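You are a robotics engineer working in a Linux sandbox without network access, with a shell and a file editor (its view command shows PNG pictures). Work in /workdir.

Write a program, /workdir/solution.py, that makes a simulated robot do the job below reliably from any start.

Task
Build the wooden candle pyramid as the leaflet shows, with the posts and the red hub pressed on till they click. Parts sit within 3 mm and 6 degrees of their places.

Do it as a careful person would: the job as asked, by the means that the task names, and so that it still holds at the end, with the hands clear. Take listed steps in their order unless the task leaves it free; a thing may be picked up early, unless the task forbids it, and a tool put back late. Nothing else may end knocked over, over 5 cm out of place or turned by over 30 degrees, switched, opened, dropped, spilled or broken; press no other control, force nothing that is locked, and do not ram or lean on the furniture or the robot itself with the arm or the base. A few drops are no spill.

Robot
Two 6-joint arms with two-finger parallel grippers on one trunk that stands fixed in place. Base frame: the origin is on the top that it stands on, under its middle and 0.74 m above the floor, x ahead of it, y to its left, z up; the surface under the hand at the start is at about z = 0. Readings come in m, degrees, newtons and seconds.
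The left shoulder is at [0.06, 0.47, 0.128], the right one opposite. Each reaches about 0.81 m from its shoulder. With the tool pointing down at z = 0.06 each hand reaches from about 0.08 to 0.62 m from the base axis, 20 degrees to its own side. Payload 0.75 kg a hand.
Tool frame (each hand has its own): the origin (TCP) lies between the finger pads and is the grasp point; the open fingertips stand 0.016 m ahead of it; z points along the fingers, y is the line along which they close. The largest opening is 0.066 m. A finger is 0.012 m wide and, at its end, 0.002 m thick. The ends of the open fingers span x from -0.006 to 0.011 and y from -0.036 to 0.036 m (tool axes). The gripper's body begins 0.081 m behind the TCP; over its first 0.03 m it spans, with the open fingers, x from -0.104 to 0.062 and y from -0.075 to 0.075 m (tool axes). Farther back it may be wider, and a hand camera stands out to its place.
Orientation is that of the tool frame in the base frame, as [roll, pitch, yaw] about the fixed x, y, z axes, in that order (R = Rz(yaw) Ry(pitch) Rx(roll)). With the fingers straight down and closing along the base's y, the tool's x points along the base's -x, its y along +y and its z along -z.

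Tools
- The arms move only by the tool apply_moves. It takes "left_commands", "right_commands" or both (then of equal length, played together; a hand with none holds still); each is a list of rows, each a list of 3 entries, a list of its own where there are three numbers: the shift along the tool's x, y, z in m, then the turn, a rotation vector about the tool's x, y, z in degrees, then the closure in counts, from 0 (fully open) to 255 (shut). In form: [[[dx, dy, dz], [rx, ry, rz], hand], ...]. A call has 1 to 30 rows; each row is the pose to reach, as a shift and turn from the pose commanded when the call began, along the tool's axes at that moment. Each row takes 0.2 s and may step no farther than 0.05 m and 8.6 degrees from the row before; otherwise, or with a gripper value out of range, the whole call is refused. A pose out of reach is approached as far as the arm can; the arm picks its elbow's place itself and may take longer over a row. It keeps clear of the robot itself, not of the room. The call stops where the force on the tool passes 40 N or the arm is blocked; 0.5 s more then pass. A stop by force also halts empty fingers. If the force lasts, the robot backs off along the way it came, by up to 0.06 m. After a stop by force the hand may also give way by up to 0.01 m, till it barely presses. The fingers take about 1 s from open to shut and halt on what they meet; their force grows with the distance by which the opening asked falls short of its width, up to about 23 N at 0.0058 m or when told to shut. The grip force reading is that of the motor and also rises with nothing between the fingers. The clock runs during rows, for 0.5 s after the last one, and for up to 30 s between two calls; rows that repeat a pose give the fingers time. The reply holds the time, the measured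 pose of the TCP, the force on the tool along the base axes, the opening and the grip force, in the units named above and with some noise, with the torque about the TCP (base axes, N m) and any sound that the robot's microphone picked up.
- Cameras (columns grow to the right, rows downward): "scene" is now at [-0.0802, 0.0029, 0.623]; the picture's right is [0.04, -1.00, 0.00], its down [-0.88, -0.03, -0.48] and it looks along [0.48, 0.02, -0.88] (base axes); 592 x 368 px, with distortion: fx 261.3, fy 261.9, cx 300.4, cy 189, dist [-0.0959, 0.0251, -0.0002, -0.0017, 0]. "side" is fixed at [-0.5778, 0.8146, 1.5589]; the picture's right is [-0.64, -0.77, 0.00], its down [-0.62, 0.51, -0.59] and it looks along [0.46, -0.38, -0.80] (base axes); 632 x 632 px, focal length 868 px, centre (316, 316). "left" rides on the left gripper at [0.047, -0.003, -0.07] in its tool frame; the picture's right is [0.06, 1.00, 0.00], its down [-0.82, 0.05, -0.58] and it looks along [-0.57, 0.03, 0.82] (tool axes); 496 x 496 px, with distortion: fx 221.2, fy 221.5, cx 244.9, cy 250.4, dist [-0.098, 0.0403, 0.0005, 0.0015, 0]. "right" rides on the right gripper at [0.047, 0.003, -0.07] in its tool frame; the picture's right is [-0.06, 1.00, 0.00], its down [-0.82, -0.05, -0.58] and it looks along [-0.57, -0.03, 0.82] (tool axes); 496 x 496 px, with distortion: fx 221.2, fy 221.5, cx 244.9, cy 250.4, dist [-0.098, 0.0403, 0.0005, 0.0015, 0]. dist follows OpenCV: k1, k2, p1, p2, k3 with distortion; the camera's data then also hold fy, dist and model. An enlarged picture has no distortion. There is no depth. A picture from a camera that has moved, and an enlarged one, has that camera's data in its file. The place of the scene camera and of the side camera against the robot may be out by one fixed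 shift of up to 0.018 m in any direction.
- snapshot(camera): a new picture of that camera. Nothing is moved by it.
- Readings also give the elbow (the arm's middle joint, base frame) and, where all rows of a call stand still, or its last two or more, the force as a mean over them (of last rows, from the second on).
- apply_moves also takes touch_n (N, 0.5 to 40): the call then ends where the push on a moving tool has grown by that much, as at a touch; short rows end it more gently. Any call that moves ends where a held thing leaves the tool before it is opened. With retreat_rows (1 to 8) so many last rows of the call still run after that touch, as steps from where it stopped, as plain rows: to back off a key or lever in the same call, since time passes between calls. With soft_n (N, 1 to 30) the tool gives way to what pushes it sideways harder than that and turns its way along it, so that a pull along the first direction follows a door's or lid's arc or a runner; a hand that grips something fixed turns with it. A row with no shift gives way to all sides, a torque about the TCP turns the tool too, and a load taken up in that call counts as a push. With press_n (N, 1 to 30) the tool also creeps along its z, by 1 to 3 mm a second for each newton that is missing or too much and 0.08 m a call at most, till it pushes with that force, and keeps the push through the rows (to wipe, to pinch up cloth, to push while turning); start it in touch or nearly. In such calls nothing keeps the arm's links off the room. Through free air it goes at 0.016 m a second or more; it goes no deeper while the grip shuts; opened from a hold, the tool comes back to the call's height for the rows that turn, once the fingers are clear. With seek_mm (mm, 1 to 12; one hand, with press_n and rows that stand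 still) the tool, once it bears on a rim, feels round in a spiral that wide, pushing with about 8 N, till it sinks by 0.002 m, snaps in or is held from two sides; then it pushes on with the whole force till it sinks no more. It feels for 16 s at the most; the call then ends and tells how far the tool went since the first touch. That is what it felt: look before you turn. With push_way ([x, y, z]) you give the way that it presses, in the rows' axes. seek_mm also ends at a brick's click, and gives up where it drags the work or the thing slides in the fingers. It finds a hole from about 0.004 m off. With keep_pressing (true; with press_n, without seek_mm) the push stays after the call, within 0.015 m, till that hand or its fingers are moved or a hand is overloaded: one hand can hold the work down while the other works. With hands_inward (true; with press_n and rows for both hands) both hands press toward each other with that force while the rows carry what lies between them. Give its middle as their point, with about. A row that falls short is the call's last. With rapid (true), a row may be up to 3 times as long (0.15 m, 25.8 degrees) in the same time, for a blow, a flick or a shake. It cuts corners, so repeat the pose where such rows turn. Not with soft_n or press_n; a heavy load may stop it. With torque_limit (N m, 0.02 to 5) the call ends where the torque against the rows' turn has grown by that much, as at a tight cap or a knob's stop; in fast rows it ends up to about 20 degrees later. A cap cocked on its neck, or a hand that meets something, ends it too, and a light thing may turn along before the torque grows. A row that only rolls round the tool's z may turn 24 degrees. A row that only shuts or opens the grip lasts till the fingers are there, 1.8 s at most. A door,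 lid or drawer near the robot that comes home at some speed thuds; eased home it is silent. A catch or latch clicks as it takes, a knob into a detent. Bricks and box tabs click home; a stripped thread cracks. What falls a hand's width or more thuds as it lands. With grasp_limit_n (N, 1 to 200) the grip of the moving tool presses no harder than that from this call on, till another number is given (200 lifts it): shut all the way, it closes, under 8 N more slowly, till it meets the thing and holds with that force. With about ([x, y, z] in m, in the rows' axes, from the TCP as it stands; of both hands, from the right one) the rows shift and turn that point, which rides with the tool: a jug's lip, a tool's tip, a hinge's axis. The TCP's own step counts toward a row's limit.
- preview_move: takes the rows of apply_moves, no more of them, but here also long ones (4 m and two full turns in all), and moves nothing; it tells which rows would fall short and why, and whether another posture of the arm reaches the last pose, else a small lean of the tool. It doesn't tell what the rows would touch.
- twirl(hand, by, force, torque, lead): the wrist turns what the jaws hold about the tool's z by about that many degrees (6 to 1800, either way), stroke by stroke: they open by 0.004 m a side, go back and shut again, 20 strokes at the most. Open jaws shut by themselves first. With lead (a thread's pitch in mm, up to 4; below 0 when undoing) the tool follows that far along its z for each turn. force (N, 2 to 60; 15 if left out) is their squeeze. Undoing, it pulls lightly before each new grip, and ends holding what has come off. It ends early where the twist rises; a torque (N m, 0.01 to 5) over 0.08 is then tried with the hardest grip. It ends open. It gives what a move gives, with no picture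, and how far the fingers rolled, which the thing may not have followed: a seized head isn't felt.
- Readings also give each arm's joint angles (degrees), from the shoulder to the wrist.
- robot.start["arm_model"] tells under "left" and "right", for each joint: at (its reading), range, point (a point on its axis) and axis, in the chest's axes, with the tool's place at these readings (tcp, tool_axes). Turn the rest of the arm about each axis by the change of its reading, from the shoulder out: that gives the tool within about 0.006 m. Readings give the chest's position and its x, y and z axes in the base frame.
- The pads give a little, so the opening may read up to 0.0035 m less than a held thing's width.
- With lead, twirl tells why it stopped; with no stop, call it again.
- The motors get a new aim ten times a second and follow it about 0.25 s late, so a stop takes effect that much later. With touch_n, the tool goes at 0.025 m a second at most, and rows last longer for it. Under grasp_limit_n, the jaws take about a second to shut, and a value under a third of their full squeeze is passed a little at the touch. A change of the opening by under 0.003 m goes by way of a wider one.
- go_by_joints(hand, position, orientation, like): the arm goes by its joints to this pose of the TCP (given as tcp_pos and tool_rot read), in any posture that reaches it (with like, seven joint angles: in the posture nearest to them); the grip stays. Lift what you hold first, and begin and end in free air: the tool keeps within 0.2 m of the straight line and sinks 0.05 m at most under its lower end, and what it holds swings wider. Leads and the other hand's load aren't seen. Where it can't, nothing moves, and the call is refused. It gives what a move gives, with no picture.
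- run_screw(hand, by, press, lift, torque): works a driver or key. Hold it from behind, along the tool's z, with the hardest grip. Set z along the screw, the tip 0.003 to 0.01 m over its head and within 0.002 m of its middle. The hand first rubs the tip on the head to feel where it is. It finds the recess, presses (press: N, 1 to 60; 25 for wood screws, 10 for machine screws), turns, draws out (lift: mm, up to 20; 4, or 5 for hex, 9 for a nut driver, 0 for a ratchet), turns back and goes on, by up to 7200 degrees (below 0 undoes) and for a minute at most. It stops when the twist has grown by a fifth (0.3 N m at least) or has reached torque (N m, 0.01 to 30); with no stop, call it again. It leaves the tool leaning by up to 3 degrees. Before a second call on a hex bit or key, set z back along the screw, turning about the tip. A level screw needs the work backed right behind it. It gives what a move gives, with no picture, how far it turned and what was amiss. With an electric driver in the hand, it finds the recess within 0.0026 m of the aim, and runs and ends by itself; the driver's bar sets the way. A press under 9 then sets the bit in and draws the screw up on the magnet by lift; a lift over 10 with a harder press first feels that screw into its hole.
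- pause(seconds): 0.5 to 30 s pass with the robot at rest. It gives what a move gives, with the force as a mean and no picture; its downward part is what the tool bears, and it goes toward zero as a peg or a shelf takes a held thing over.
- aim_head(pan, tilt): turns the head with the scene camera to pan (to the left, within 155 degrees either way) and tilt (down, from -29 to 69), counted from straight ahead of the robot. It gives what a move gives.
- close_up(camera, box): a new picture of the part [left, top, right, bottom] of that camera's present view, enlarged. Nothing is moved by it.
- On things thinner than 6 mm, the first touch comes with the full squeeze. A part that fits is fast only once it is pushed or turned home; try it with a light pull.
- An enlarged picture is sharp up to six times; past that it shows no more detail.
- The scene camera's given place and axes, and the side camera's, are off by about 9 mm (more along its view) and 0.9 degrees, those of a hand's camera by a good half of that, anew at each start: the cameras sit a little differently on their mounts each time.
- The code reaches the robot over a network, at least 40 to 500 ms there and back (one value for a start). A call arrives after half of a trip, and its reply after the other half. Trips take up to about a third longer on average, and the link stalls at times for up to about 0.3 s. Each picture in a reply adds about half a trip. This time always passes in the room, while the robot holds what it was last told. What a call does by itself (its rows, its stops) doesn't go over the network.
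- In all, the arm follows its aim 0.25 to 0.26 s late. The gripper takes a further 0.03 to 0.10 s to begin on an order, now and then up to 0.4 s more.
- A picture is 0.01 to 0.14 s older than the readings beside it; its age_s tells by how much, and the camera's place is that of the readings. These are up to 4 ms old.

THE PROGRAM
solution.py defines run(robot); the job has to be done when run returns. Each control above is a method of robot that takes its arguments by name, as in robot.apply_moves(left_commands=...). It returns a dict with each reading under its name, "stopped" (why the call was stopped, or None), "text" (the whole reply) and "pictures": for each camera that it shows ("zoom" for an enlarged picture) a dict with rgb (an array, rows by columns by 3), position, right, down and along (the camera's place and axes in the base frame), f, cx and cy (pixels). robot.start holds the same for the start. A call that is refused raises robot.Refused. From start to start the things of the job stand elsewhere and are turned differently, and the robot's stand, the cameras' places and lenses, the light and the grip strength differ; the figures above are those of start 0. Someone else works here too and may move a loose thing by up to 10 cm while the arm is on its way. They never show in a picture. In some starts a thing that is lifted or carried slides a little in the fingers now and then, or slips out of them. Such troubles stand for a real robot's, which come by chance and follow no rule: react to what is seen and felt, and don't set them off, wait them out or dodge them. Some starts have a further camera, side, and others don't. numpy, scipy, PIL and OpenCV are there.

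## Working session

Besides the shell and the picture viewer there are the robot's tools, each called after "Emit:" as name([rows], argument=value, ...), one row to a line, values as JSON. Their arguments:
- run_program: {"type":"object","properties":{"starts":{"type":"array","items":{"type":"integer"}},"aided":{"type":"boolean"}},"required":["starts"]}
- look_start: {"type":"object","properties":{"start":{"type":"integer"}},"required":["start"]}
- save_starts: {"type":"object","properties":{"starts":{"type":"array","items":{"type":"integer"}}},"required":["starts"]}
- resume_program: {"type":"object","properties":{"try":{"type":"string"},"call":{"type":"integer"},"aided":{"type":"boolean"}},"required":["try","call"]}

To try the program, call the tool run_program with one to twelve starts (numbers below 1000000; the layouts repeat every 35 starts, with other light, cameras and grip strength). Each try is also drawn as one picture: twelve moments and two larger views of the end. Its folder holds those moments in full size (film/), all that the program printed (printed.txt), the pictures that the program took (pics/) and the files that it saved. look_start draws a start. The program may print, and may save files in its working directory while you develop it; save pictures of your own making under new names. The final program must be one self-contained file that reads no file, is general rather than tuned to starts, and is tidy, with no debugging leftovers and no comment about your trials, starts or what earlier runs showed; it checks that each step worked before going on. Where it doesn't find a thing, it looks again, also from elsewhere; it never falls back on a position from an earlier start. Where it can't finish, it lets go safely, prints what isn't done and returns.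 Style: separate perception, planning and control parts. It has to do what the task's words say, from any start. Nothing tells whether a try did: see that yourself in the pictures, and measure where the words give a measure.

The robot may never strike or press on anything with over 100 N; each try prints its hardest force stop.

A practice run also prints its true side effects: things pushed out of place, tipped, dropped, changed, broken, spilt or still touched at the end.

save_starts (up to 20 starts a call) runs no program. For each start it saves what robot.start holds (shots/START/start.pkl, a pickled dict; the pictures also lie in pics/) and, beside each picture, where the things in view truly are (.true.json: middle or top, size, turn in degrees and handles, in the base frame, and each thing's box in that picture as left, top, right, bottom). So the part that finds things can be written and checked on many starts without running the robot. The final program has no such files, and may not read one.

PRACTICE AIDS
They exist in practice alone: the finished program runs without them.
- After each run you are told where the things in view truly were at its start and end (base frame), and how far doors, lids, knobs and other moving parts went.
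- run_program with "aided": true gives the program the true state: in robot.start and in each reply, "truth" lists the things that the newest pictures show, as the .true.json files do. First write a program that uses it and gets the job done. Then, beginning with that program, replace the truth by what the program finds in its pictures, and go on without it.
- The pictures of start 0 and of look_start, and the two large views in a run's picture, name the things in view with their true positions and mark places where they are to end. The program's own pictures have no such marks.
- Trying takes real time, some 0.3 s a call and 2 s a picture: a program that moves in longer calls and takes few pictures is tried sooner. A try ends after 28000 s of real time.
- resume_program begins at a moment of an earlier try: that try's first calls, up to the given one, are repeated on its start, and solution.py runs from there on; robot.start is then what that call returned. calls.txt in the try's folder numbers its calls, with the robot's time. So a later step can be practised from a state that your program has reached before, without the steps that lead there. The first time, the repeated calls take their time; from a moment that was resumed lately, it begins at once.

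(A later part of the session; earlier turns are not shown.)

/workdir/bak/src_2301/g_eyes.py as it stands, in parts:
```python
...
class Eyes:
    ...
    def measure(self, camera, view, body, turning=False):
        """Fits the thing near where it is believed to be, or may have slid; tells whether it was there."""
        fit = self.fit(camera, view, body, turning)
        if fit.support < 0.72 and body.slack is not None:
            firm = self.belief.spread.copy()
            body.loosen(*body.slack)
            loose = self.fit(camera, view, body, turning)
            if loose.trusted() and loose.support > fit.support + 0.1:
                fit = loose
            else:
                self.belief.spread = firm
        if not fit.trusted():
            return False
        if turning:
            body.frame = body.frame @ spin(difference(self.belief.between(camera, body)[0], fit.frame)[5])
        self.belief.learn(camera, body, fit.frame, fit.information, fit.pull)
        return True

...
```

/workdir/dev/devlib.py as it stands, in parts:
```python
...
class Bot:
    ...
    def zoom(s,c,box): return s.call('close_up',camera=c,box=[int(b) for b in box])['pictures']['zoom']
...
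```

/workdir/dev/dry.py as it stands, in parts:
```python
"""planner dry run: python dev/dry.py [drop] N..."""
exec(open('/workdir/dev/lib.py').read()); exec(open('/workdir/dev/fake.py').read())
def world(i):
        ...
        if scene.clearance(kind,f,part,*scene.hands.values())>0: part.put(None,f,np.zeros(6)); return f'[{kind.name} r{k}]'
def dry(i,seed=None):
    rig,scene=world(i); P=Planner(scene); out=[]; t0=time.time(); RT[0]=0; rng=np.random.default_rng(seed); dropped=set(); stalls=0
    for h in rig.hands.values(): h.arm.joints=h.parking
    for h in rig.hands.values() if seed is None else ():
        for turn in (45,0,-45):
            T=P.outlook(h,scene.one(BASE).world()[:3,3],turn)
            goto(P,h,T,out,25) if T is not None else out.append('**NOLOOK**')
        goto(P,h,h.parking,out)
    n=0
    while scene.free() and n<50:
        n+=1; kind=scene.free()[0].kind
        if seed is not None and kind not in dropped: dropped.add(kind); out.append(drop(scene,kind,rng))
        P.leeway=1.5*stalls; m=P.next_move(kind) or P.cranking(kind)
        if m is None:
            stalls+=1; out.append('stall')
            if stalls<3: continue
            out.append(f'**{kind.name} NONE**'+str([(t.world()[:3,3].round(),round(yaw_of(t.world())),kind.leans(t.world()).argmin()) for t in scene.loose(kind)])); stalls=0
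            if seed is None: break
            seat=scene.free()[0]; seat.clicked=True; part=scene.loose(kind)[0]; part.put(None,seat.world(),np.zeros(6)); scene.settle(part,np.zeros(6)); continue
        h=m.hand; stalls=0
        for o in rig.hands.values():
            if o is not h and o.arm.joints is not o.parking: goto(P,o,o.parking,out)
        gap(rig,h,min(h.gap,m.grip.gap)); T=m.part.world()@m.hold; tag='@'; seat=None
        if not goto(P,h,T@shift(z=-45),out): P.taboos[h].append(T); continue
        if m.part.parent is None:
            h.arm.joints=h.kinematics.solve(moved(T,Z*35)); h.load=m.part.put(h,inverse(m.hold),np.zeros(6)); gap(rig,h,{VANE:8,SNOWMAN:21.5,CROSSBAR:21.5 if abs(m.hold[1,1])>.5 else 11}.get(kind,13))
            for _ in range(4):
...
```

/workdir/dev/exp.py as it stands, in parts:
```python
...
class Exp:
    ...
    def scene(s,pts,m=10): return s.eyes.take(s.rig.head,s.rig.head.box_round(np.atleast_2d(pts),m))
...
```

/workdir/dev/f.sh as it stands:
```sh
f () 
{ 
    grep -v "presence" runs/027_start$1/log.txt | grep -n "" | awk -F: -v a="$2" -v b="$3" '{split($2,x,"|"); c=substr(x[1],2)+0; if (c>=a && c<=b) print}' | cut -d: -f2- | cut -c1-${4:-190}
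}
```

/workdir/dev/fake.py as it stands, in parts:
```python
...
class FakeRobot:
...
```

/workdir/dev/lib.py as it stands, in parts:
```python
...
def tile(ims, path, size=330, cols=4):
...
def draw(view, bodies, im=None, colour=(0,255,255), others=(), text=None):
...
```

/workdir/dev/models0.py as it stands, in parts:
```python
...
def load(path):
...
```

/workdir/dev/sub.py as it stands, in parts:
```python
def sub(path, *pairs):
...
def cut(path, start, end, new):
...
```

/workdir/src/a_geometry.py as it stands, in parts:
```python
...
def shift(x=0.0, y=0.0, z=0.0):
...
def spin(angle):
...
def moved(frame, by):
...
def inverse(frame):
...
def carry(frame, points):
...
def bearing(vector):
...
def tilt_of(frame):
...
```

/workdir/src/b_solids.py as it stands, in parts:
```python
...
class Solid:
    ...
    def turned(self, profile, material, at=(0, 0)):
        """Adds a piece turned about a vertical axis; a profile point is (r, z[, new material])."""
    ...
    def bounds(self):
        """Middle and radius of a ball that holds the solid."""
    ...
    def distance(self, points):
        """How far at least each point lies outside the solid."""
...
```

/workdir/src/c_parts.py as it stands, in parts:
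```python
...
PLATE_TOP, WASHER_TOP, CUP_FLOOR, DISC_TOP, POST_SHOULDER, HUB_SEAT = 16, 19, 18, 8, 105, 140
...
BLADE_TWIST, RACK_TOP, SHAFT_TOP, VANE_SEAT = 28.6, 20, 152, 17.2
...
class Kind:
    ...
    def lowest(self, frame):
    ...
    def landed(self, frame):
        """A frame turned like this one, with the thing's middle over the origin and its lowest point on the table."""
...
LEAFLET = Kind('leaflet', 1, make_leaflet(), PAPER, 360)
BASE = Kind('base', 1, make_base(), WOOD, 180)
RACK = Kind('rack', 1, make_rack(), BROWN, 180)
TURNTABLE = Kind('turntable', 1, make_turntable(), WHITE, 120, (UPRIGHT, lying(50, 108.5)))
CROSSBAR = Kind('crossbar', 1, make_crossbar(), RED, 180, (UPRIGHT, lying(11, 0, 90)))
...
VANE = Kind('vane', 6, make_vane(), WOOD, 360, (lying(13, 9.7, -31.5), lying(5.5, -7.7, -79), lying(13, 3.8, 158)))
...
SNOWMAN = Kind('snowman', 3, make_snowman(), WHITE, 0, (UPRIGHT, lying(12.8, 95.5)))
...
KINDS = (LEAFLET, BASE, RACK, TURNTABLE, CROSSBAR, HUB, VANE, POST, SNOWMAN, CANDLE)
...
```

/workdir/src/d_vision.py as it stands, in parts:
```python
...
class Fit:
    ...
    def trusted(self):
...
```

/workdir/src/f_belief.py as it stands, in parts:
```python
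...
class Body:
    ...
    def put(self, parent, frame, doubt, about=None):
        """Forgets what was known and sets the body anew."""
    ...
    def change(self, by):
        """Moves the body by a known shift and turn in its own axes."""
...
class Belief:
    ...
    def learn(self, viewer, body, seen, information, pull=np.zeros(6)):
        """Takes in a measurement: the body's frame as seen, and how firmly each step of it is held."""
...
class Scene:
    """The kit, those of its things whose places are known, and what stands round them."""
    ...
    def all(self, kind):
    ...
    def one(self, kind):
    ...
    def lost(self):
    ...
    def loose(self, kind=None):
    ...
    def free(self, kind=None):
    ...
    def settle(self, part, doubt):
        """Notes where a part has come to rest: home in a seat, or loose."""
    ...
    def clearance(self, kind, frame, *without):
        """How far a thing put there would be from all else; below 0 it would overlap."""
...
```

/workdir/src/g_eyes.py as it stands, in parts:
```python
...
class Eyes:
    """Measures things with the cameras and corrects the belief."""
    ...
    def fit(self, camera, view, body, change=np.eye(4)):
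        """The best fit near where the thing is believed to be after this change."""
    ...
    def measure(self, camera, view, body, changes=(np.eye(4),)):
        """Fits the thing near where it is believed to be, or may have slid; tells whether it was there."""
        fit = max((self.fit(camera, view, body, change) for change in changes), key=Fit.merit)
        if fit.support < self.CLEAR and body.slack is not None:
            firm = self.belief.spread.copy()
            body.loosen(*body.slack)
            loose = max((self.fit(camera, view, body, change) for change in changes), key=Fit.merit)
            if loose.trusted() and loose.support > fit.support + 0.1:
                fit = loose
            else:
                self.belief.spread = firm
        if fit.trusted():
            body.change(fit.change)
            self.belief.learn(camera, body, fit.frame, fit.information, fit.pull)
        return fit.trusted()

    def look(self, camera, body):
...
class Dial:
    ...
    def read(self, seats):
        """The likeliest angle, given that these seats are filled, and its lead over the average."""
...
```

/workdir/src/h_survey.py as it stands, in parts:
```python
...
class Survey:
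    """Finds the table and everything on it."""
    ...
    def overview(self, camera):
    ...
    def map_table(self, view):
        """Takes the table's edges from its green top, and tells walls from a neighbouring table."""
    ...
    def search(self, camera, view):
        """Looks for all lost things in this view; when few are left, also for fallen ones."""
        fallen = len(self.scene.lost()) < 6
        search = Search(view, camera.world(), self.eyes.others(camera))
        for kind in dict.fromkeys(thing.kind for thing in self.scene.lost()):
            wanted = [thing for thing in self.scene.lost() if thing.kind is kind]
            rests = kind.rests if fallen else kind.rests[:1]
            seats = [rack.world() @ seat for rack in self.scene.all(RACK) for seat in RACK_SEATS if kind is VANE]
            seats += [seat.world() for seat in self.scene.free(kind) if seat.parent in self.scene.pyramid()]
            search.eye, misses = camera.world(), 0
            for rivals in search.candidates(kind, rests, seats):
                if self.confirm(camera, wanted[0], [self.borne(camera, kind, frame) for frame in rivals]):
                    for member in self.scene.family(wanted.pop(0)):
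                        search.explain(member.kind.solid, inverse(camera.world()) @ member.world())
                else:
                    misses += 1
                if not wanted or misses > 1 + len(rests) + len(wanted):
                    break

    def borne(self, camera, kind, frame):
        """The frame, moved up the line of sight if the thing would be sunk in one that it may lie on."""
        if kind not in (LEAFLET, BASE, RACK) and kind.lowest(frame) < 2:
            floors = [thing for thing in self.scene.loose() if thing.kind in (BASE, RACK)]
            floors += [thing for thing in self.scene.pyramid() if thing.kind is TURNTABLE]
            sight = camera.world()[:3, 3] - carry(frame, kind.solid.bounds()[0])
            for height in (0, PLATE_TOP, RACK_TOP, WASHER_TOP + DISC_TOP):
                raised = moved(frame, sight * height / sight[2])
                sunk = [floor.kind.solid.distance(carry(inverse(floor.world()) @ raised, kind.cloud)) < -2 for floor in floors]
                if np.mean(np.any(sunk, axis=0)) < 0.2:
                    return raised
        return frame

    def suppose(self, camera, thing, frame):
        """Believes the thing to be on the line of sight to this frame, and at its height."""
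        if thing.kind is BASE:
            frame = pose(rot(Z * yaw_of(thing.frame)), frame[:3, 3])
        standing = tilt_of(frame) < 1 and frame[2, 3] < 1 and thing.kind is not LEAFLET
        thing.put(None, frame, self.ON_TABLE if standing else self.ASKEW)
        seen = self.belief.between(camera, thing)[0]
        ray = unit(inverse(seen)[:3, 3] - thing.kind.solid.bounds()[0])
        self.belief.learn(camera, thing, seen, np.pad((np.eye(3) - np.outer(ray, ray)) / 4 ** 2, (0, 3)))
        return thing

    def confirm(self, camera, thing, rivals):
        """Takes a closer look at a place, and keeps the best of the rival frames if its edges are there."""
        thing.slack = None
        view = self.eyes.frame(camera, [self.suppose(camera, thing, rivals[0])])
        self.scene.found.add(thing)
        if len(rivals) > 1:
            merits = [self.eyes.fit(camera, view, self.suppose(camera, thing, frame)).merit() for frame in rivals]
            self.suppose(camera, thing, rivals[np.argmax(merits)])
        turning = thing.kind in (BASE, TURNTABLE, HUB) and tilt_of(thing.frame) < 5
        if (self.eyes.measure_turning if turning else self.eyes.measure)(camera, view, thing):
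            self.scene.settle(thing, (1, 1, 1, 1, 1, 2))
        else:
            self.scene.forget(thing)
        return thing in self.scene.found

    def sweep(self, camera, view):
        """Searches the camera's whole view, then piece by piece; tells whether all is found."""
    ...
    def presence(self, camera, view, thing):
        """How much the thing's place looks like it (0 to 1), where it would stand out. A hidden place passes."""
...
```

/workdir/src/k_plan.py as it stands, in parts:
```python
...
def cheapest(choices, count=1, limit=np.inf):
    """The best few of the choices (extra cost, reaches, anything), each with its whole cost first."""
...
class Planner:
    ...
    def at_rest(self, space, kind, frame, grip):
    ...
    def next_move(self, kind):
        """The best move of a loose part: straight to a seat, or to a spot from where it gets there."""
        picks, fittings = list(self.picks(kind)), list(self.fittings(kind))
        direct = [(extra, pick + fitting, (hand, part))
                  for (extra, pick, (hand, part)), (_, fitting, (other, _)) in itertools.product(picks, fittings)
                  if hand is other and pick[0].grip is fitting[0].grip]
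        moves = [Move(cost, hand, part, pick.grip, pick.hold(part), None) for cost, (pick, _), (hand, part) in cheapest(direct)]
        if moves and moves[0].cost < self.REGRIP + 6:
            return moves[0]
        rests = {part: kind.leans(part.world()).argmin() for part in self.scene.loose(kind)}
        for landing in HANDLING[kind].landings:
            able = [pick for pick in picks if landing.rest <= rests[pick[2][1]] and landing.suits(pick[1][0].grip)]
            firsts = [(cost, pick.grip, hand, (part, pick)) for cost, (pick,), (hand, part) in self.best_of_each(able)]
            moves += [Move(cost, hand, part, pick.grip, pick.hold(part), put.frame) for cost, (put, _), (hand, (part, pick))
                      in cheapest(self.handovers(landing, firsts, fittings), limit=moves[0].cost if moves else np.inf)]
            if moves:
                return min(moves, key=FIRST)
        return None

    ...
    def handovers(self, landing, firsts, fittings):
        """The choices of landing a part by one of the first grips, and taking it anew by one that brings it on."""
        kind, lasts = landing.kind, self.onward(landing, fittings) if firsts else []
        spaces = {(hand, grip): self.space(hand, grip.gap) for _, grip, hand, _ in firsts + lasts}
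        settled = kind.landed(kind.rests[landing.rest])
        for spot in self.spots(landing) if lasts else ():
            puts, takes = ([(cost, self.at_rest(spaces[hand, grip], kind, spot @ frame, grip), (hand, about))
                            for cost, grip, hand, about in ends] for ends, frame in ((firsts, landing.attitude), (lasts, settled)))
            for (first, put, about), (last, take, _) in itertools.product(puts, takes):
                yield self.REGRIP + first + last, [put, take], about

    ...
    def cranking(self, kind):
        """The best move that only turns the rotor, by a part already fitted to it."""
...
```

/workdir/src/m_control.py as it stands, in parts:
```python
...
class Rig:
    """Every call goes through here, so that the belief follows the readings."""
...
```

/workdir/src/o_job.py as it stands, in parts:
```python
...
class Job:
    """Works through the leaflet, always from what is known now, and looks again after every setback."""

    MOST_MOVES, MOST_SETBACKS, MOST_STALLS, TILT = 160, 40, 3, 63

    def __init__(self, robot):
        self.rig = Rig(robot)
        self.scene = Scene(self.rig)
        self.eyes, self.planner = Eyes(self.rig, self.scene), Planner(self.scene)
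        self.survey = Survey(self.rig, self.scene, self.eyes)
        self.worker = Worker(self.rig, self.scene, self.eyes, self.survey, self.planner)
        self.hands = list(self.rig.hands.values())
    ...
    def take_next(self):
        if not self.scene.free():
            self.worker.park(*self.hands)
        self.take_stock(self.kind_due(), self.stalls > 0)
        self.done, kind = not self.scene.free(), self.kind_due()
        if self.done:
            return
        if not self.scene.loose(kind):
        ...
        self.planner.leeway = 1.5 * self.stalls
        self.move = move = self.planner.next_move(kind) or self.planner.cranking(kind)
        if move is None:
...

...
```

```bash
cd /workdir; export OMP_NUM_THREADS=1; python - <<'EOF'
s=open('dev/dry.py').read()
s=s.replace("def dry(i,seed=None):\n    rig,scene=world(i);","def dry(i,seed=None,setup=None):\n    rig,scene=world(i);")
s=s.replace("    for h in rig.hands.values() if seed is None else ():","    if setup: only=setup(scene,rng,out); dropped=set(KINDS)\n    for h in rig.hands.values() if seed is None else ():")
s=s.replace("while scene.free() and n<50:","while scene.free() and n<(12 if setup else 50) and not (setup and not scene.free(only)):")
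s=s.replace("            if seed is None: break\n","            if seed is None or setup: break\n")
open('dev/dry.py','w').write(s)
open('dev/fall.py','w').write('''"""python dev/fall.py where kinds starts..: planner on a fallen part"""
exec(open('/workdir/dev/dry.py').read().split("if __name__")[0])
def staged(kind,where):
    def setup(scene,rng,out):
        seats=[s for s in scene.seats]; last=[s for s in seats if s.kind is kind][-1]
        for s in seats[:seats.index(last)]:
            p=scene.loose(s.kind)[0]; s.clicked=True; p.put(None,s.world(),np.zeros(6)); scene.settle(p,np.zeros(6))
        part=scene.loose(kind)[0]; b=scene.one(BASE).world(); L=scene.one(LEAFLET).world(); hands=list(scene.hands.values())
        for _ in range(3000):
            k=rng.integers(0 if kind in (VANE,CROSSBAR) else 1,len(kind.rests)); rest=kind.landed(kind.rests[k]); lim=(0,1e9)
            if where=='leaf': f=L@shift(-rng.uniform(0,60),rng.uniform(-200,120))@spin(90+180*rng.integers(2)+rng.normal(0,15))@rest; f[2,3]=rest[2,3]; lim=(0,2)
            if where=='rim': a=rng.uniform(0,360); f=b@spin(a)@shift(rng.uniform(105,160))@spin(90+180*rng.integers(2)+rng.normal(0,25))@rest; lim=(0,2)
            if where=='plate': a=rng.uniform(0,360); f=b@spin(a)@shift(rng.uniform(0 if kind is TURNTABLE else 55,92),0,16.3)@spin(rng.uniform(0,360))@rest; lim=(0.1,1e9)
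            if where=='table': f=shift(rng.uniform(120,600),rng.uniform(-450,450))@spin(rng.uniform(0,360))@rest
            if lim[0]<min(scene.clearance(kind,f,part,*hands),1e8)<lim[1] or where=='x': break
        else: out.append('noplace')
        part.put(None,f,np.zeros(6)); out.append(f'[{where} {kind.name} r{k} {carry(f,kind.solid.bounds()[0])[:2].round()} y{bearing(f[:3,2] if kind.period<180 else f[:3,0]):.0f}]'); return kind
    return setup
if __name__=='__main__':
    for i in map(int,sys.argv[3:]):
        for where in sys.argv[1].split(','):
            for name in sys.argv[2].split(','): dry(i,i*7+len(name),staged([k for k in KINDS if k.name.startswith(name)][0],where))
''')
EOF
(timeout 560 python dev/fall.py leaf,rim snow,post,candle 0 1 2 3 4 > /tmp/d1.txt 2>&1 &) ; timeout 560 python dev/fall.py plate,table snow,post,candle 5 6 7 8 9 > /tmp/d2.txt 2>&1; sleep 10; cat /tmp/d1.txt /tmp/d2.txt | cut -c1-150 | sed 's/\[(array.*)\]//; s/routes.*//'
```

```text
0 [leaf snowman r1 [555. 179.] y-99] snoR1@~60 stall stall stall **snowman NONE** | 6s 
0 [leaf post r1 [554. 263.] y94] stall posL17>0 posR0 | 3s 
0 [leaf candle r1 [506. 249.] y-84] canL22>1 canL16>0 canL1 | 37s 
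0 [rim snowman r1 [ 430. -131.] y-136] snoR26>0 snoL5 | 7s 
0 [rim post r1 [477. -94.] y-150] stall posR18>0 posR1 | 4s 
0 [rim candle r1 [487. -78.] y-113] stall canR19>0 canL1 | 9s 
1 [leaf snowman r1 [561. 220.] y-82] stall stall snoL20>0 snoL3 | 6s 
1 [leaf post r1 [561. 175.] y86] stall posL20>0 posR1 | 2s 
1 [leaf candle r1 [517. -50.] y-80] canR16>0 canR1 | 3s 
1 [rim snowman r1 [ 310. -219.] y180] snoL-4@~95 stall stall snoR22>0 snoR4 | 11s 
1 [rim post r1 [419. -97.] y-75] stall stall posR18>0 posR1 | 4s 
1 [rim candle r1 [435. -43.] y-39] canR22>1 canR14>0 canL1 | 27s 
2 [leaf snowman r1 [556.  89.] y-80] snoR-1@~60 stall stall stall **snowman NONE** | 5s 
2 [leaf post r1 [552. 208.] y-106] stall posL21>1 posL13>0 posR0 | 13s 
2 [leaf candle r1 [552.   2.] y77] stall stall canL20>0 canL2 | 4s 
2 [rim snowman r1 [455. -32.] y-117] snoR-7@~-120 snoL-2@~-70 stall stall snoR19>0 snoL5 | 10s 
2 [rim post r1 [230.  13.] y-101] stall stall posL18>0 posR0 | 3s 
2 [rim candle r1 [462.  10.] y69] canL18>0 canR2 | 4s 
3 [leaf snowman r1 [550.  94.] y83] snoR0@~75 stall stall snoL20>1 snoR19>0 snoR4 | 15s 
3 [leaf post r1 [550. 137.] y-89] stall stall posL19>1 posR14>0 posR1 | 8s 
3 [leaf candle r1 [547.  83.] y-63] stall stall stall **candle NONE** | 0s 
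3 [rim snowman r1 [451. -21.] y-32] snoR22>1 snoR19>0 snoL3 | 19s 
3 [rim post r1 [195. -77.] y-44] posR18>0 posR0 | 2s 
3 [rim candle r1 [ 434. -110.] y-111] stall stall canR19>0 canR2 | 4s 
4 [leaf snowman r1 [506. 118.] y100] snoR3@~-65 stall stall snoL22>0 snoR5 | 7s 
4 [leaf post r1 [508.  64.] y85] stall posL21>0 posL2 | 3s 
4 [leaf candle r1 [508. -52.] y103] canR22>1 canR15>0 canL1 | 19s 
4 [rim snowman r1 [360.  46.] y-16] snoL21>1 snoL19>0 snoR4 | 14s 
4 [rim post r1 [360.  46.] y-16] posL21>1 posL15>0 posR1 | 8s 
4 [rim candle r1 [228.  59.] y-110] stall stall canL19>1 canL14>0 canR1 | 18s 
5 [plate snowman r1 [268.  65.] y27] snoL21>0 snoL4 | 5s 
5 [plate post r1 [268.  65.] y27] posL21>1 posL14>0 posR1 | 12s 
5 [plate candle r1 [316. -57.] y-61] stall canR18>0 canL1 | 3s 
5 [table snowman r1 [ 193. -244.] y-21] snoR24>0 snoL4 | 4s 
5 [table post r1 [ 193. -244.] y-21] posR15>0 posR0 | 3s 
5 [table candle r1 [ 487. -308.] y100] canR17>0 canL1 | 2s 
6 [plate snowman r1 [336.  95.] y164] snoL8 | 1s 
6 [plate post r1 [326.  81.] y9] posL22>1 posR15>0 posR0 | 18s 
6 [plate candle r1 [358.  93.] y40] stall stall canL21>0 canL2 | 5s 
6 [table snowman r1 [ 555. -380.] y98] snoR21>1 snoR19>0 snoL4 | 30s 
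6 [table post r1 [ 555. -380.] y98] posR21>1 posR14>0 posR0 | 22s 
6 [table candle r1 [453. 137.] y-49] stall stall canL19>1 canR17>0 canL2 | 15s 
7 [plate snowman r1 [249.   1.] y-156] snoL20>0 snoL5 | 5s 
7 [plate post r1 [327. -47.] y33] posR24>1 posL15>0 posR0 | 19s 
7 [plate candle r1 [236.  60.] y-173] canR16>0 canL1 | 4s 
7 [table snowman r1 [ 568. -356.] y-120] snoR21>0 snoL5 | 5s 
7 [table post r1 [ 568. -356.] y-120] posR15>0 posR1 | 3s 
7 [table candle r1 [ 356. -145.] y-143] canR21>0 canL1 | 4s 
8 [plate snowman r1 [413.  57.] y33] snoL21>0 snoL4 | 4s 
8 [plate post r1 [414.  63.] y-111] stall posR17>0 posR1 | 3s 
8 [plate candle r1 [287.  87.] y50] stall canL23>1 canR16>0 canL2 | 17s 
8 [table snowman r1 [ 276. -426.] y20] snoR21>0 snoL4 | 5s 
8 [table post r1 [ 276. -426.] y20] posR14>0 posR0 | 2s 
8 [table candle r1 [258. 174.] y-27] canL21>1 canL16>0 canL2 | 25s 
9 [plate snowman r1 [261. -12.] y-167] snoL19>0 snoL4 | 4s 
9 [plate post r1 [274.  85.] y-79] posL20>1 posL14>0 posR0 | 26s 
9 [plate candle r1 [304.  88.] y70] stall canL22>1 canR16>0 canL2 | 16s 
9 [table snowman r1 [ 319. -336.] y-175] snoR28>0 snoL4 | 5s 
9 [table post r1 [ 319. -336.] y-175] posR22>0 posR1 | 4s 
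9 [table candle r1 [473. -21.] y-66] canR17>0 canL2 | 5s 
```

```bash
cd /workdir; . dev/f.sh; f 12 236 275 150 | grep -v "FORGET" | head -50; echo; f 12 303 352 150 | grep -v "FAIL" | awk '/FORGET/{printf "%s ", $0; next} {print}' | sed 's/\[[0-9]*|[0-9]*\]   FORGET snowman//g; s/yaw/y/g; s/tilt/t/g' | cut -c1-700 | head -30
```

```text
[236|532]   fit 95 right snowman FAIL sup 0.14 n 97 sur 0.2 [ 0.11  2.66 -1.06  0.21 -0.7   0.02]
[236|532] !!!!! SETBACK the snowman is not where it was
[237|532] travel left to [227.  98. 195.] [-66. -11. 115.  -0.  40.  -0.] room 25.0 25.0
[240|547]   fit 96 left snowman FAIL sup 0.38 n 55 sur 2.4 [  0.07  -8.94  -3.55 -11.29  -0.34  -0.79]
[241|547]   fit 97 left snowman FAIL sup 0.15 n 116 sur 0.8 [ 0.38  2.62 -3.2   4.18  1.11  0.31]
[242|547]   fit 98 left snowman ok sup 1.00 n 16 sur 4.3 [-0.85 -4.49 22.56  1.68  3.81  0.12]
[242|547]   FOUND snowman [ 217.  -115.8   12.9] yaw 128 tilt 99.3
[242|547] travel left to [399. 422. 373.] [ -8.  -8.  72.   0. 100.   0.] room 25.0 25.0
[243|564] travel right to [ 399. -422.  373.] [  8.  -8.  72.   0. 100.   0.] room 25.0 25.0
[244|568]   swing gain 0 by 0
[244|568]   swing gain 85 by 115
[244|568]   swing gain 53 by 80
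[244|568]   swing gain 0 by 0
[244|568] ===== CRANK left
[244|568] travel left to [266.  20.  89.] [-54.  32.  76. -30.  77. 103.] room 25.0 16.8
[246|576]   fit 99 left turntable ok sup 0.83 n 258 sur 0.5 [-0.25 -0.02 -0.06 -0.01 -0.09  0.16]
[246|576]   turned turntable by -14.8
[246|576]   fit 100 left snowman ok sup 0.85 n 177 sur 3.5 [-2.53 -8.12 -0.56 -0.36 -0.75 14.48]
[248|580]   fit 101 left turntable ok sup 0.91 n 259 sur 0.5 [-0.09 -0.06 -0.04 -0.01 -0.06  3.36]
[248|580]   turned turntable by 1.9
[248|580]   fit 102 left snowman ok sup 0.86 n 179 sur 1.1 [ 0.55  0.84 -0.34 -0.14 -0.08 -1.62]
[249|584]   grasp miss [ 0.33 -0.2  -0.53  0.13 -0.09  0.25] F [ 0.7 -0.1  2.6] gap 36.1 q [-55.  34.  80. -35.  72. 106.]
[249|584]   swing gain 85 by 115
[252|592]   fit 103 left turntable ok sup 0.83 n 260 sur 0.4 [-0.1  -0.13  0.13  0.05  0.11 -0.02]
[252|592]   turned turntable by -45.0
[252|592]   fit 104 left snowman ok sup 0.06/0.78 n 182 sur 3.4 [ -3.   -16.3   -0.64  -0.13  -1.16  19.93]
[252|592]   LEFT snowman loose [198.1  23.1  25.8] yaw -43 tilt 0.5
[252|592]   TRUTH [196.  28.  52.] -106.0 0 believed [198.1  23.1  25.8] yaw -43 tilt 0.5
[253|592] travel left to [399. 422. 373.] [ -8.  -8.  72.   0. 100.   0.] room 18.3 25.0
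[256|603]   fit 105 scene base ok sup 0.90 n 214 sur 0.2 [-0.01  0.02  0.03 -0.01 -0.01  0.02]
[257|603]   fit 106 scene snowman FAIL sup 0.02/0.02 n 76 sur 0.0 [ 0.02  0.06  0.01  0.16 -0.05  0.01]

[303|694]   fit 116 right turntable ok sup 0.57/0.79 n 257 sur 0.6 [-1.05  0.27 -0.78  1.47  1.91 -0.89]
[303|694]   turned turntable by 27.6
[303|694]   fit 117 right snowman ok sup 0.82 n 178 sur 3.9 [ -5.78  13.36  -1.2    0.14  -1.11 -24.64]
[303|694]   LEFT snowman seated [ 1.02  2.23  0.72 -0.41  0.96  0.  ]
[303|694]   TRUTH [199. -32.  52.] -43.0 0 believed [198.2 -30.1  27. ] y 18 t 0.5
[304|694] travel left to [227.  98. 195.] [-66. -11. 115.   0.  40.  -0.] room 25.0 25.0
 [ 236.5 -161.7    0. ] y 0 t 0.0  [ 187.2 -109.8   12.8] y 10 t 95.5  [ 193.1 -113.2   12.8] y 40 t 95.5  [ 197.6 -114.    12.8] y 70 t 95.5  [268.8 -52.8  12.8] y -90 t 95.5 [311|703] travel left to [416. 103. 195.] [-46.   8.  93.   0.  44.  -0.] room 25.0 25.0
[313|718] travel left to [385. 408. 195.] [-11. -26. 128.  -0.  42.   0.] room 25.0 25.0
 [ 631.6 -100.5   12.8] y 130 t 95.5  [610.4 -69.3  12.8] y 140 t 95.5  [572.2 -30.4  12.8] y -50 t 95.5 [318|727] travel left to [162. 129. 195.] [-73. -21. 124.   0.  41.   0.] room 25.0 25.0
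 [ 357.9 -369.4   -0. ] y 0 t 0.0  [ 381.3 -436.6   -0. ] y 0 t 0.0  [ 365.7 -397.3    0. ] y 0 t 0.0  [ 215.9 -129.8   12.8] y 60 t 95.5  [296.2 -84.5  12.8] y 140 t 95.5 [325|740] travel left to [399. 422. 373.] [ -8.  -8.  72.   0. 100.   0.] room 25.0 25.0
[326|760] travel right to [ 226. -102.  195.] [66. -1. 99.  0. 67.  0.] room 20.0 25.0
 [239.9 -86.6  12.8] y 140 t 95.5  [232.7 -73.   12.8] y 160 t 95.5  [194.2 -54.7  12.8] y -30 t 95.5  [192.4 -67.4  12.8] y 30 t 95.5  [216.2 -62.2  12.8] y 160 t 95.5 [333|764] travel right to [ 387. -371.  195.] [ 17. -12. 111.   0.  66.  -0.] room 25.0 25.0
[335|782] travel right to [420. -59. 195.] [49. 15. 83. -0. 47. -0.] room 25.0 25.0
 [368.6 172.2  12.8] y 160 t 95.5  [369.7 226.6  12.8] y -170 t 95.5  [342.6 200.   28.8] y 10 t 95.5  [368.2 224.6  12.8] y 170 t 95.5  [331.4 174.3  12.8] y 10 t 95.5 [342|788] travel right to [165. -83. 195.] [75. -1. 99. -0. 67.  0.] room 25.0 25.0
 [238.7 -79.5  12.8] y 150 t 95.5  [202.3 -51.7  12.8] y -40 t 95.5  [232.3 -95.6  12.8] y 100 t 95.5  [197.5 -60.9  12.8] y 0 t 95.5  [221.2 -66.5  12.8] y 140 t 95.5 [349|807] travel right to [161. 179. 195.] [81. 43. 38.  0. 65. -0.] room 25.0 25.0
[351|831] travel right to [ 399. -422.  373.] [  8.  -8.  72.   0. 100.   0.] room 25.0 25.0
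[352|845]   swing gain 0 by 0
[352|845]   swing gain 0 by 0
[352|845]   swing gain 0 by 0
[352|845]   swing gain 0 by 0
[352|845] !!!!! SETBACK no snowman can be brought to its place
```

```bash
cd /workdir; export OMP_NUM_THREADS=1; cat > /tmp/e2.py <<'EOF'
exec(open('/workdir/dev/sub.py').read())
H='src/h_survey.py'
cut(H,'    def borne(self','    def suppose(','''    def borne(self, camera, kind, frame):
        """Where on the line of sight to this frame the thing may lie: on the table, or on something flat."""
        if kind in (LEAFLET, BASE, RACK) or kind.lowest(frame) > 2:
            return [frame]
        floors = [(thing.kind.solid, inverse(thing.world())) for thing in self.scene.things
                  if thing.kind in (BASE, RACK) or thing is self.scene.seats[0].part]
        sight, frames = camera.world()[:3, 3] - carry(frame, kind.solid.bounds()[0]), []
        for height in (0, PLATE_TOP, RACK_TOP, WASHER_TOP + DISC_TOP):
            raised = moved(frame, sight * height / sight[2])
            foot = carry(raised, kind.solid.bounds()[0]) * (1, 1, 0) + Z * height
            sunk = np.any([solid.distance(carry(inward @ raised, kind.cloud)) < -3 for solid, inward in floors], axis=0)
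            held = height == 0 or any(abs(solid.distance(carry(inward, [foot]))[0]) < 2 for solid, inward in floors)
            frames += [raised] * int(held and sunk.mean() < 0.2)
        return frames or [frame]

''')
sub(H,'''                if self.confirm(camera, wanted[0], [self.borne(camera, kind, frame) for frame in rivals]):
''','''                if self.confirm(camera, wanted[0], [frame for rival in rivals for frame in self.borne(camera, kind, rival)]):
''','''        if (self.eyes.measure_turning if turning else self.eyes.measure)(camera, view, thing):
''','''        fit = (self.eyes.measure_turning if turning else self.eyes.measure)(camera, view, thing)
        if fit and fit.count > 40:
''')
sub('src/g_eyes.py','''or may have slid; tells whether it was there."""''','''or may have slid. Gives the fit; None if it is not there."""''',
'''        if fit.trusted():
            body.change(fit.change)
            self.belief.learn(camera, body, fit.frame, fit.information, fit.pull)
        return fit.trusted()
''','''        if not fit.trusted():
            return None
        body.change(fit.change)
        self.belief.learn(camera, body, fit.frame, fit.information, fit.pull)
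        return fit
''')
sub('src/k_plan.py','''        """The best move of a loose part: straight to a seat, or to a spot from where it gets there."""
        picks, fittings = list(self.picks(kind)), list(self.fittings(kind))
''','''        """The best move: a part goes straight to a seat or to a spot from where it gets there, or the rotor is turned."""
        picks, fittings = list(self.picks(kind)), list(self.fittings(kind))
        if not cheapest(fittings):
            return self.cranking(kind)
''','''            puts, takes = ([(cost, self.at_rest(spaces[hand, grip], kind, spot @ frame, grip), (hand, about))
                            for cost, grip, hand, about in ends] for ends, frame in ((firsts, landing.attitude), (lasts, settled)))
''','''            puts, takes = ([(cost, self.at_rest(spaces[hand, grip], kind, spot @ frame, grip), (hand, about))
                            for cost, grip, hand, about in ends]
                           for ends, frame in ((firsts, landing.attitude), (lasts, settled)))
''')
sub('src/o_job.py','self.planner.next_move(kind) or self.planner.cranking(kind)','self.planner.next_move(kind)','160, 40, 3, 63','160, 40, 4, 63')
sub('dev/dry.py','P.next_move(kind) or P.cranking(kind)','P.next_move(kind)','stalls<3','stalls<4')
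EOF
python /tmp/e2.py; cat dev/w5.py; cat dev/lib.py | head -40; python - <<'EOF'
import glob,json
for s in (6,8,12):
    d=f'/workdir/runs/027_start{s}'; calls=[int(l.split()[0]) for l in open(d+'/calls.txt') if 'close_up' in l]; z=sorted(glob.glob(d+'/pics/*zoom.png'))
    from PIL import Image
    print(s,[(c,round(json.load(open(p[:-4]+'.json'))['f'])) for c,p in zip(calls,z) if Image.open(p).size[0]>560 and Image.open(p).size[1]<450 and c>200 and json.load(open(p[:-4]+'.json'))['f']<700][:40])
EOF
```

```text
exec(open('/workdir/dev/lib.py').read()); exec(open('/workdir/dev/fake.py').read())
_fit=Eyes.fit; SHOW=[]
def fit_logged(self,camera,view,body,change=np.eye(4)):
    prior=self.belief.between(camera,body)[0]; t=time.time(); f=_fit(self,camera,view,body,change)
    if VERB or not f.trusted() or f.support<.65 and body.kind is not LEAFLET:
        print(f'  fit {body.kind.name} sup {f.support:.2f} n {f.count:.0f} sur {f.surprise:.1f}',body.world()[:3,3],difference(prior,f.frame),f'{time.time()-t:.1f}s')
        SHOW.append(draw(view,[(body.kind.solid,f.frame)],others=self.others(camera,body),text=f'{i} {body.kind.name} {f.support:.2f}'))
    return f
Eyes.fit=fit_logged
VERB=sys.argv[1]=='v'
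for i in map(int,sys.argv[2:]):
    t=time.time(); r=FakeRobot(i); rig=Rig(r); scene=Scene(rig); eyes=Eyes(rig,scene); S=Survey(rig,scene,eyes)
    v=S.overview(rig.head); S.map_table(v); S.sweep(rig.head,v)
    T={x['name']:x['yaw'] for x in truth_of(i)}; old=dict(pickle.load(open(f'data/found{i}.pkl','rb')))
    t1=time.time(); g=[x.kind.name for x in scene.loose() if S.presence(rig.head,v,x)<.45]
    print(i,'lost',[x.kind.name for x in scene.lost()],r.n,f'{t1-t:.0f}s','yaw err %.1f %.1f %.1f'%(wrap(yaw_of(scene.one(BASE).world())-T['pyramid base'],180),wrap(yaw_of(scene.one(TURNTABLE).world())-T.get('turntable',0),120),wrap(yaw_of(scene.one(HUB).world())-yaw_of(old['hub']),60)),'gone',g,f'{time.time()-t1:.1f}s',flush=True)
pickle.dump(SHOW,open(f'pics/show{sys.argv[2]}.pkl','wb'))
import glob, pickle, time, sys, os, json
for _f in sorted(glob.glob('/workdir/src/*.py')):
    exec(compile(open(_f).read(), _f, 'exec'))
np.set_printoptions(precision=2, suppress=True, linewidth=200)
def tile(ims, path, size=330, cols=4):
    out=[]
    for im in ims:
        s=size/max(im.shape[:2]); im=cv2.resize(im,None,fx=s,fy=s,interpolation=cv2.INTER_AREA if s<1 else cv2.INTER_CUBIC)
        c=np.zeros((size,size,3),np.uint8); c[:min(size,im.shape[0]),:min(size,im.shape[1])]=im[:size,:size]; out.append(c)
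    cols=min(cols,len(out))
    while len(out)%cols: out.append(out[0]*0)
    cv2.imwrite(path,np.vstack([np.hstack(out[i:i+cols]) for i in range(0,len(out),cols)])[:,:,::-1])
def draw(view, bodies, im=None, colour=(0,255,255), others=(), text=None):
    im=view.rgb.copy() if im is None else im
    for solid,frame in bodies:
        o=Outline(view,solid,frame,others,count=600)
        for p in o.pixels: cv2.circle(im,tuple(np.round(p*16).astype(int)),10,colour,-1,cv2.LINE_AA,4)
    if text: cv2.putText(im,text,(4,18),0,0.6,(255,255,0),2)
    return im
def cam_of(p): 
    u,_,vt=np.linalg.svd(np.c_[p['right'],p['down'],p['along']]); return pose(u@vt,np.array(p['position'])*1000)
def tool_of(r,h): return pose(Rotation.from_euler('xyz',r[h+'_tool_rot'],degrees=True).as_matrix(),np.array(r[h+'_tcp_pos'])*1000)
def truth_of(i):
    T={}
    for c in ('scene','side','left','right'):
        p=f'/workdir/shots/{i}/pics/000_{c}.true.json'
        if os.path.exists(p):
            j=json.load(open(p)); j=j if isinstance(j,list) else j.get('things',j)
            for t in j: T[(t['name'],tuple(t['centre']))]=t
    return list(T.values())
6 [(216, 250), (246, 250), (250, 250), (252, 250), (283, 250), (284, 250), (288, 250)]
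8 [(220, 228), (223, 228), (230, 599), (231, 604), (238, 564), (240, 564), (243, 554), (244, 553), (246, 228), (252, 599), (253, 604), (260, 564), (261, 564), (262, 554), (264, 553), (266, 228), (273, 599), (274, 604), (279, 564), (280, 564), (287, 554), (288, 553), (299, 228), (302, 228), (309, 599), (310, 604), (317, 564), (318, 564), (322, 554), (323, 553), (325, 228), (331, 599), (332, 604), (339, 564), (340, 564), (341, 554), (343, 553), (345, 228), (352, 599), (353, 604)]
12 [(207, 246), (237, 246), (253, 246), (258, 246), (259, 651), (260, 656), (261, 610), (262, 610), (263, 599), (264, 600), (266, 246), (267, 651), (268, 656), (269, 610), (270, 610), (271, 599), (272, 600), (274, 246), (275, 651), (276, 656), (277, 610), (278, 610), (279, 599), (280, 600), (304, 246), (353, 246), (355, 246), (367, 246), (390, 246), (391, 246), (395, 246)]
```

```bash
cd /workdir; export OMP_NUM_THREADS=1; cat > dev/refind.py <<'EOF'
"""python dev/refind.py run start call_overview tile_calls.. : search a head mosaic from a run for everything"""
exec(open('/workdir/dev/lib.py').read()); exec(open('/workdir/dev/fake.py').read())
from PIL import Image
def pic(path):
    p=json.load(open(path[:-4]+'.json')); p['rgb']=np.array(Image.open(path).convert('RGB')); return p
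def mosaic(run,i,cs):
    d=f'/workdir/runs/{run}_start{i}'; calls=[int(l.split()[0]) for l in open(d+'/calls.txt') if 'close_up' in l]; Zm=dict(zip(calls,sorted(glob.glob(d+'/pics/*zoom.png'))))
    r=FakeRobot(i%35); ps=[pic(Zm[c]) for c in cs]; p0=pic(d+'/pics/000_scene.png'); r.big[:]=0
    for t in ps:
        g=r.F/t['f']; cv2.warpAffine(t['rgb'],np.array([[g,0,r.c[0]-g*t['cx']],[0,g,r.c[1]-g*t['cy']]]),(3400,2200),r.big,cv2.INTER_CUBIC,cv2.BORDER_TRANSPARENT)
    r.d['full']=ps[0]; r.d['scene']={**p0,**{k:ps[0][k] for k in ('position','right','down','along')}}; r.start['pictures']['scene']=r.d['scene']
    return r
SHOW=[]; _c=Survey.confirm
def confirm(self,camera,thing,rivals):
    ok=_c(self,camera,thing,rivals)
    if VERB:
        print('  ',thing.kind.name,ok,[(f[:3,3].round().tolist(),round(tilt_of(f))) for f in rivals],'->',thing.world()[:3,3],round(tilt_of(thing.world())))
        SHOW.append(draw(self.eyes.frame(camera,[thing]),[(thing.kind.solid,inverse(camera.world())@thing.world())],text=str(ok)))
    return ok
Survey.confirm=confirm; VERB=False
if __name__=='__main__':
    r=mosaic(sys.argv[1],int(sys.argv[2]),list(map(int,sys.argv[3:]))); rig=Rig(r); scene=Scene(rig); eyes=Eyes(rig,scene); S=Survey(rig,scene,eyes)
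    for h in rig.hands.values(): h.arm.joints=h.parking
    v=S.overview(rig.head); S.map_table(v); S.sweep(rig.head,v); print('lost',[t.kind.name for t in scene.lost()],'seated',[s.kind.name for s in scene.seats if s.part])
    for t in scene.all(SNOWMAN): print(t.world()[:3,3],tilt_of(t.world()),S.presence(rig.head,v,t))
    VERB=True; S.sweep(rig.head,v); print('lost',[t.kind.name for t in scene.lost()])
    SHOW.insert(0,eyes.frame(rig.head,[scene.one(BASE)]).rgb); tile(SHOW[:12],'/tmp/m%s.png'%sys.argv[2],400,4)
EOF
python dev/refind.py 027 12 258 259 260 261 262 263 264 2>&1 | cut -c1-200 | head -30 > /tmp/a.txt & python dev/refind.py 027 8 266 273 274 279 280 287 288 2>&1 | cut -c1-200 | head -30; wait; cat /tmp/a.txt; python dev/mont.py /tmp/m.png 1 1200 /tmp/m8.png /tmp/m12.png
```

```text
lost ['vane', 'snowman', 'snowman', 'snowman'] seated ['turntable']
   vane False [([195.0, 544.0, 6.0], 79)] -> [195.07 543.96   5.5 ] 79
   snowman False [([765.0, -559.0, 13.0], 96)] -> [ 764.58 -559.17   12.8 ] 96
   snowman False [([717.0, -570.0, 13.0], 96)] -> [ 716.71 -569.69   12.8 ] 96
   snowman False [([592.0, -564.0, 13.0], 96)] -> [ 591.88 -563.95   12.8 ] 96
   snowman False [([737.0, -561.0, 13.0], 96)] -> [ 737.45 -561.31   12.8 ] 96
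   snowman False [([641.0, -564.0, 13.0], 96)] -> [ 641.49 -564.04   12.8 ] 96
   snowman False [([561.0, -566.0, 13.0], 96)] -> [ 560.64 -565.55   12.8 ] 96
   snowman False [([73.0, 190.0, 13.0], 96)] -> [ 73.   190.42  12.8 ] 96
   snowman False [([780.0, -341.0, -0.0], 0)] -> [ 780.2  -340.59   -0.  ] 0
   snowman False [([570.0, -566.0, 13.0], 96)] -> [ 570.01 -566.28   12.8 ] 96
   snowman False [([521.0, -564.0, 13.0], 96)] -> [ 521.23 -564.23   12.8 ] 96
   snowman False [([522.0, -571.0, 13.0], 96)] -> [ 521.61 -571.18   12.8 ] 96
   snowman False [([481.0, -566.0, 13.0], 96)] -> [ 480.94 -565.5    12.8 ] 96
   snowman False [([442.0, -566.0, 13.0], 96)] -> [ 441.83 -566.21   12.8 ] 96
   snowman False [([459.0, -564.0, 13.0], 96)] -> [ 458.89 -564.2    12.8 ] 96
   snowman False [([62.0, 71.0, 13.0], 96)] -> [62.23 70.98 12.8 ] 96
   snowman False [([69.0, 110.0, 13.0], 96)] -> [ 68.68 110.17  12.8 ] 96
   snowman False [([68.0, 87.0, 13.0], 96)] -> [67.67 86.69 12.8 ] 96
   snowman False [([58.0, 71.0, 13.0], 96)] -> [57.73 71.45 12.8 ] 96
   snowman False [([317.0, -573.0, 13.0], 96)] -> [ 317.48 -573.48   12.8 ] 96
   snowman False [([338.0, -582.0, 13.0], 96)] -> [ 337.7 -581.7   12.8] 96
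   snowman False [([348.0, -564.0, 13.0], 96)] -> [ 348.37 -564.47   12.8 ] 96
   snowman False [([311.0, -569.0, 13.0], 96)] -> [ 310.55 -569.35   12.8 ] 96
   snowman False [([225.0, -573.0, 13.0], 96)] -> [ 224.71 -573.36   12.8 ] 96
   snowman False [([282.0, -570.0, 13.0], 96)] -> [ 281.65 -569.82   12.8 ] 96
   snowman False [([260.0, -571.0, 13.0], 96)] -> [ 259.82 -570.85   12.8 ] 96
   snowman False [([3.0, -570.0, 13.0], 96)] -> [   2.58 -570.46   12.8 ] 96
   snowman False [([-20.0, -573.0, 13.0], 96)] -> [ -20.36 -572.85   12.8 ] 96
   snowman False [([-39.0, -572.0, 13.0], 96)] -> [ -39.2  -571.96   12.8 ] 96
lost ['snowman', 'snowman', 'snowman'] seated ['turntable']
   snowman False [([-15.0, -587.0, 13.0], 96)] -> [ -15.35 -586.64   12.8 ] 96
   snowman False [([-67.0, -587.0, 13.0], 96)] -> [ -67.08 -587.15   12.8 ] 96
   snowman False [([-60.0, 574.0, 0.0], 0), ([-64.0, 607.0, 13.0], 96)] -> [-60.24 574.23   0.  ] 0
   snowman False [([14.0, -586.0, 13.0], 96)] -> [  13.84 -585.8    12.8 ] 96
   snowman False [([170.0, -585.0, 13.0], 96)] -> [ 169.68 -585.4    12.8 ] 96
   snowman False [([-38.0, -588.0, 13.0], 96)] -> [ -38.01 -588.39   12.8 ] 96
   snowman False [([-63.0, 565.0, 13.0], 96)] -> [-62.64 564.72  12.8 ] 96
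   snowman False [([-5.0, -585.0, 13.0], 96)] -> [  -4.67 -584.51   12.8 ] 96
   snowman False [([-42.0, -583.0, 13.0], 96)] -> [ -42.1  -583.07   12.8 ] 96
   snowman False [([-27.0, -589.0, 13.0], 96)] -> [ -27.43 -588.75   12.8 ] 96
lost ['snowman', 'snowman', 'snowman']
```

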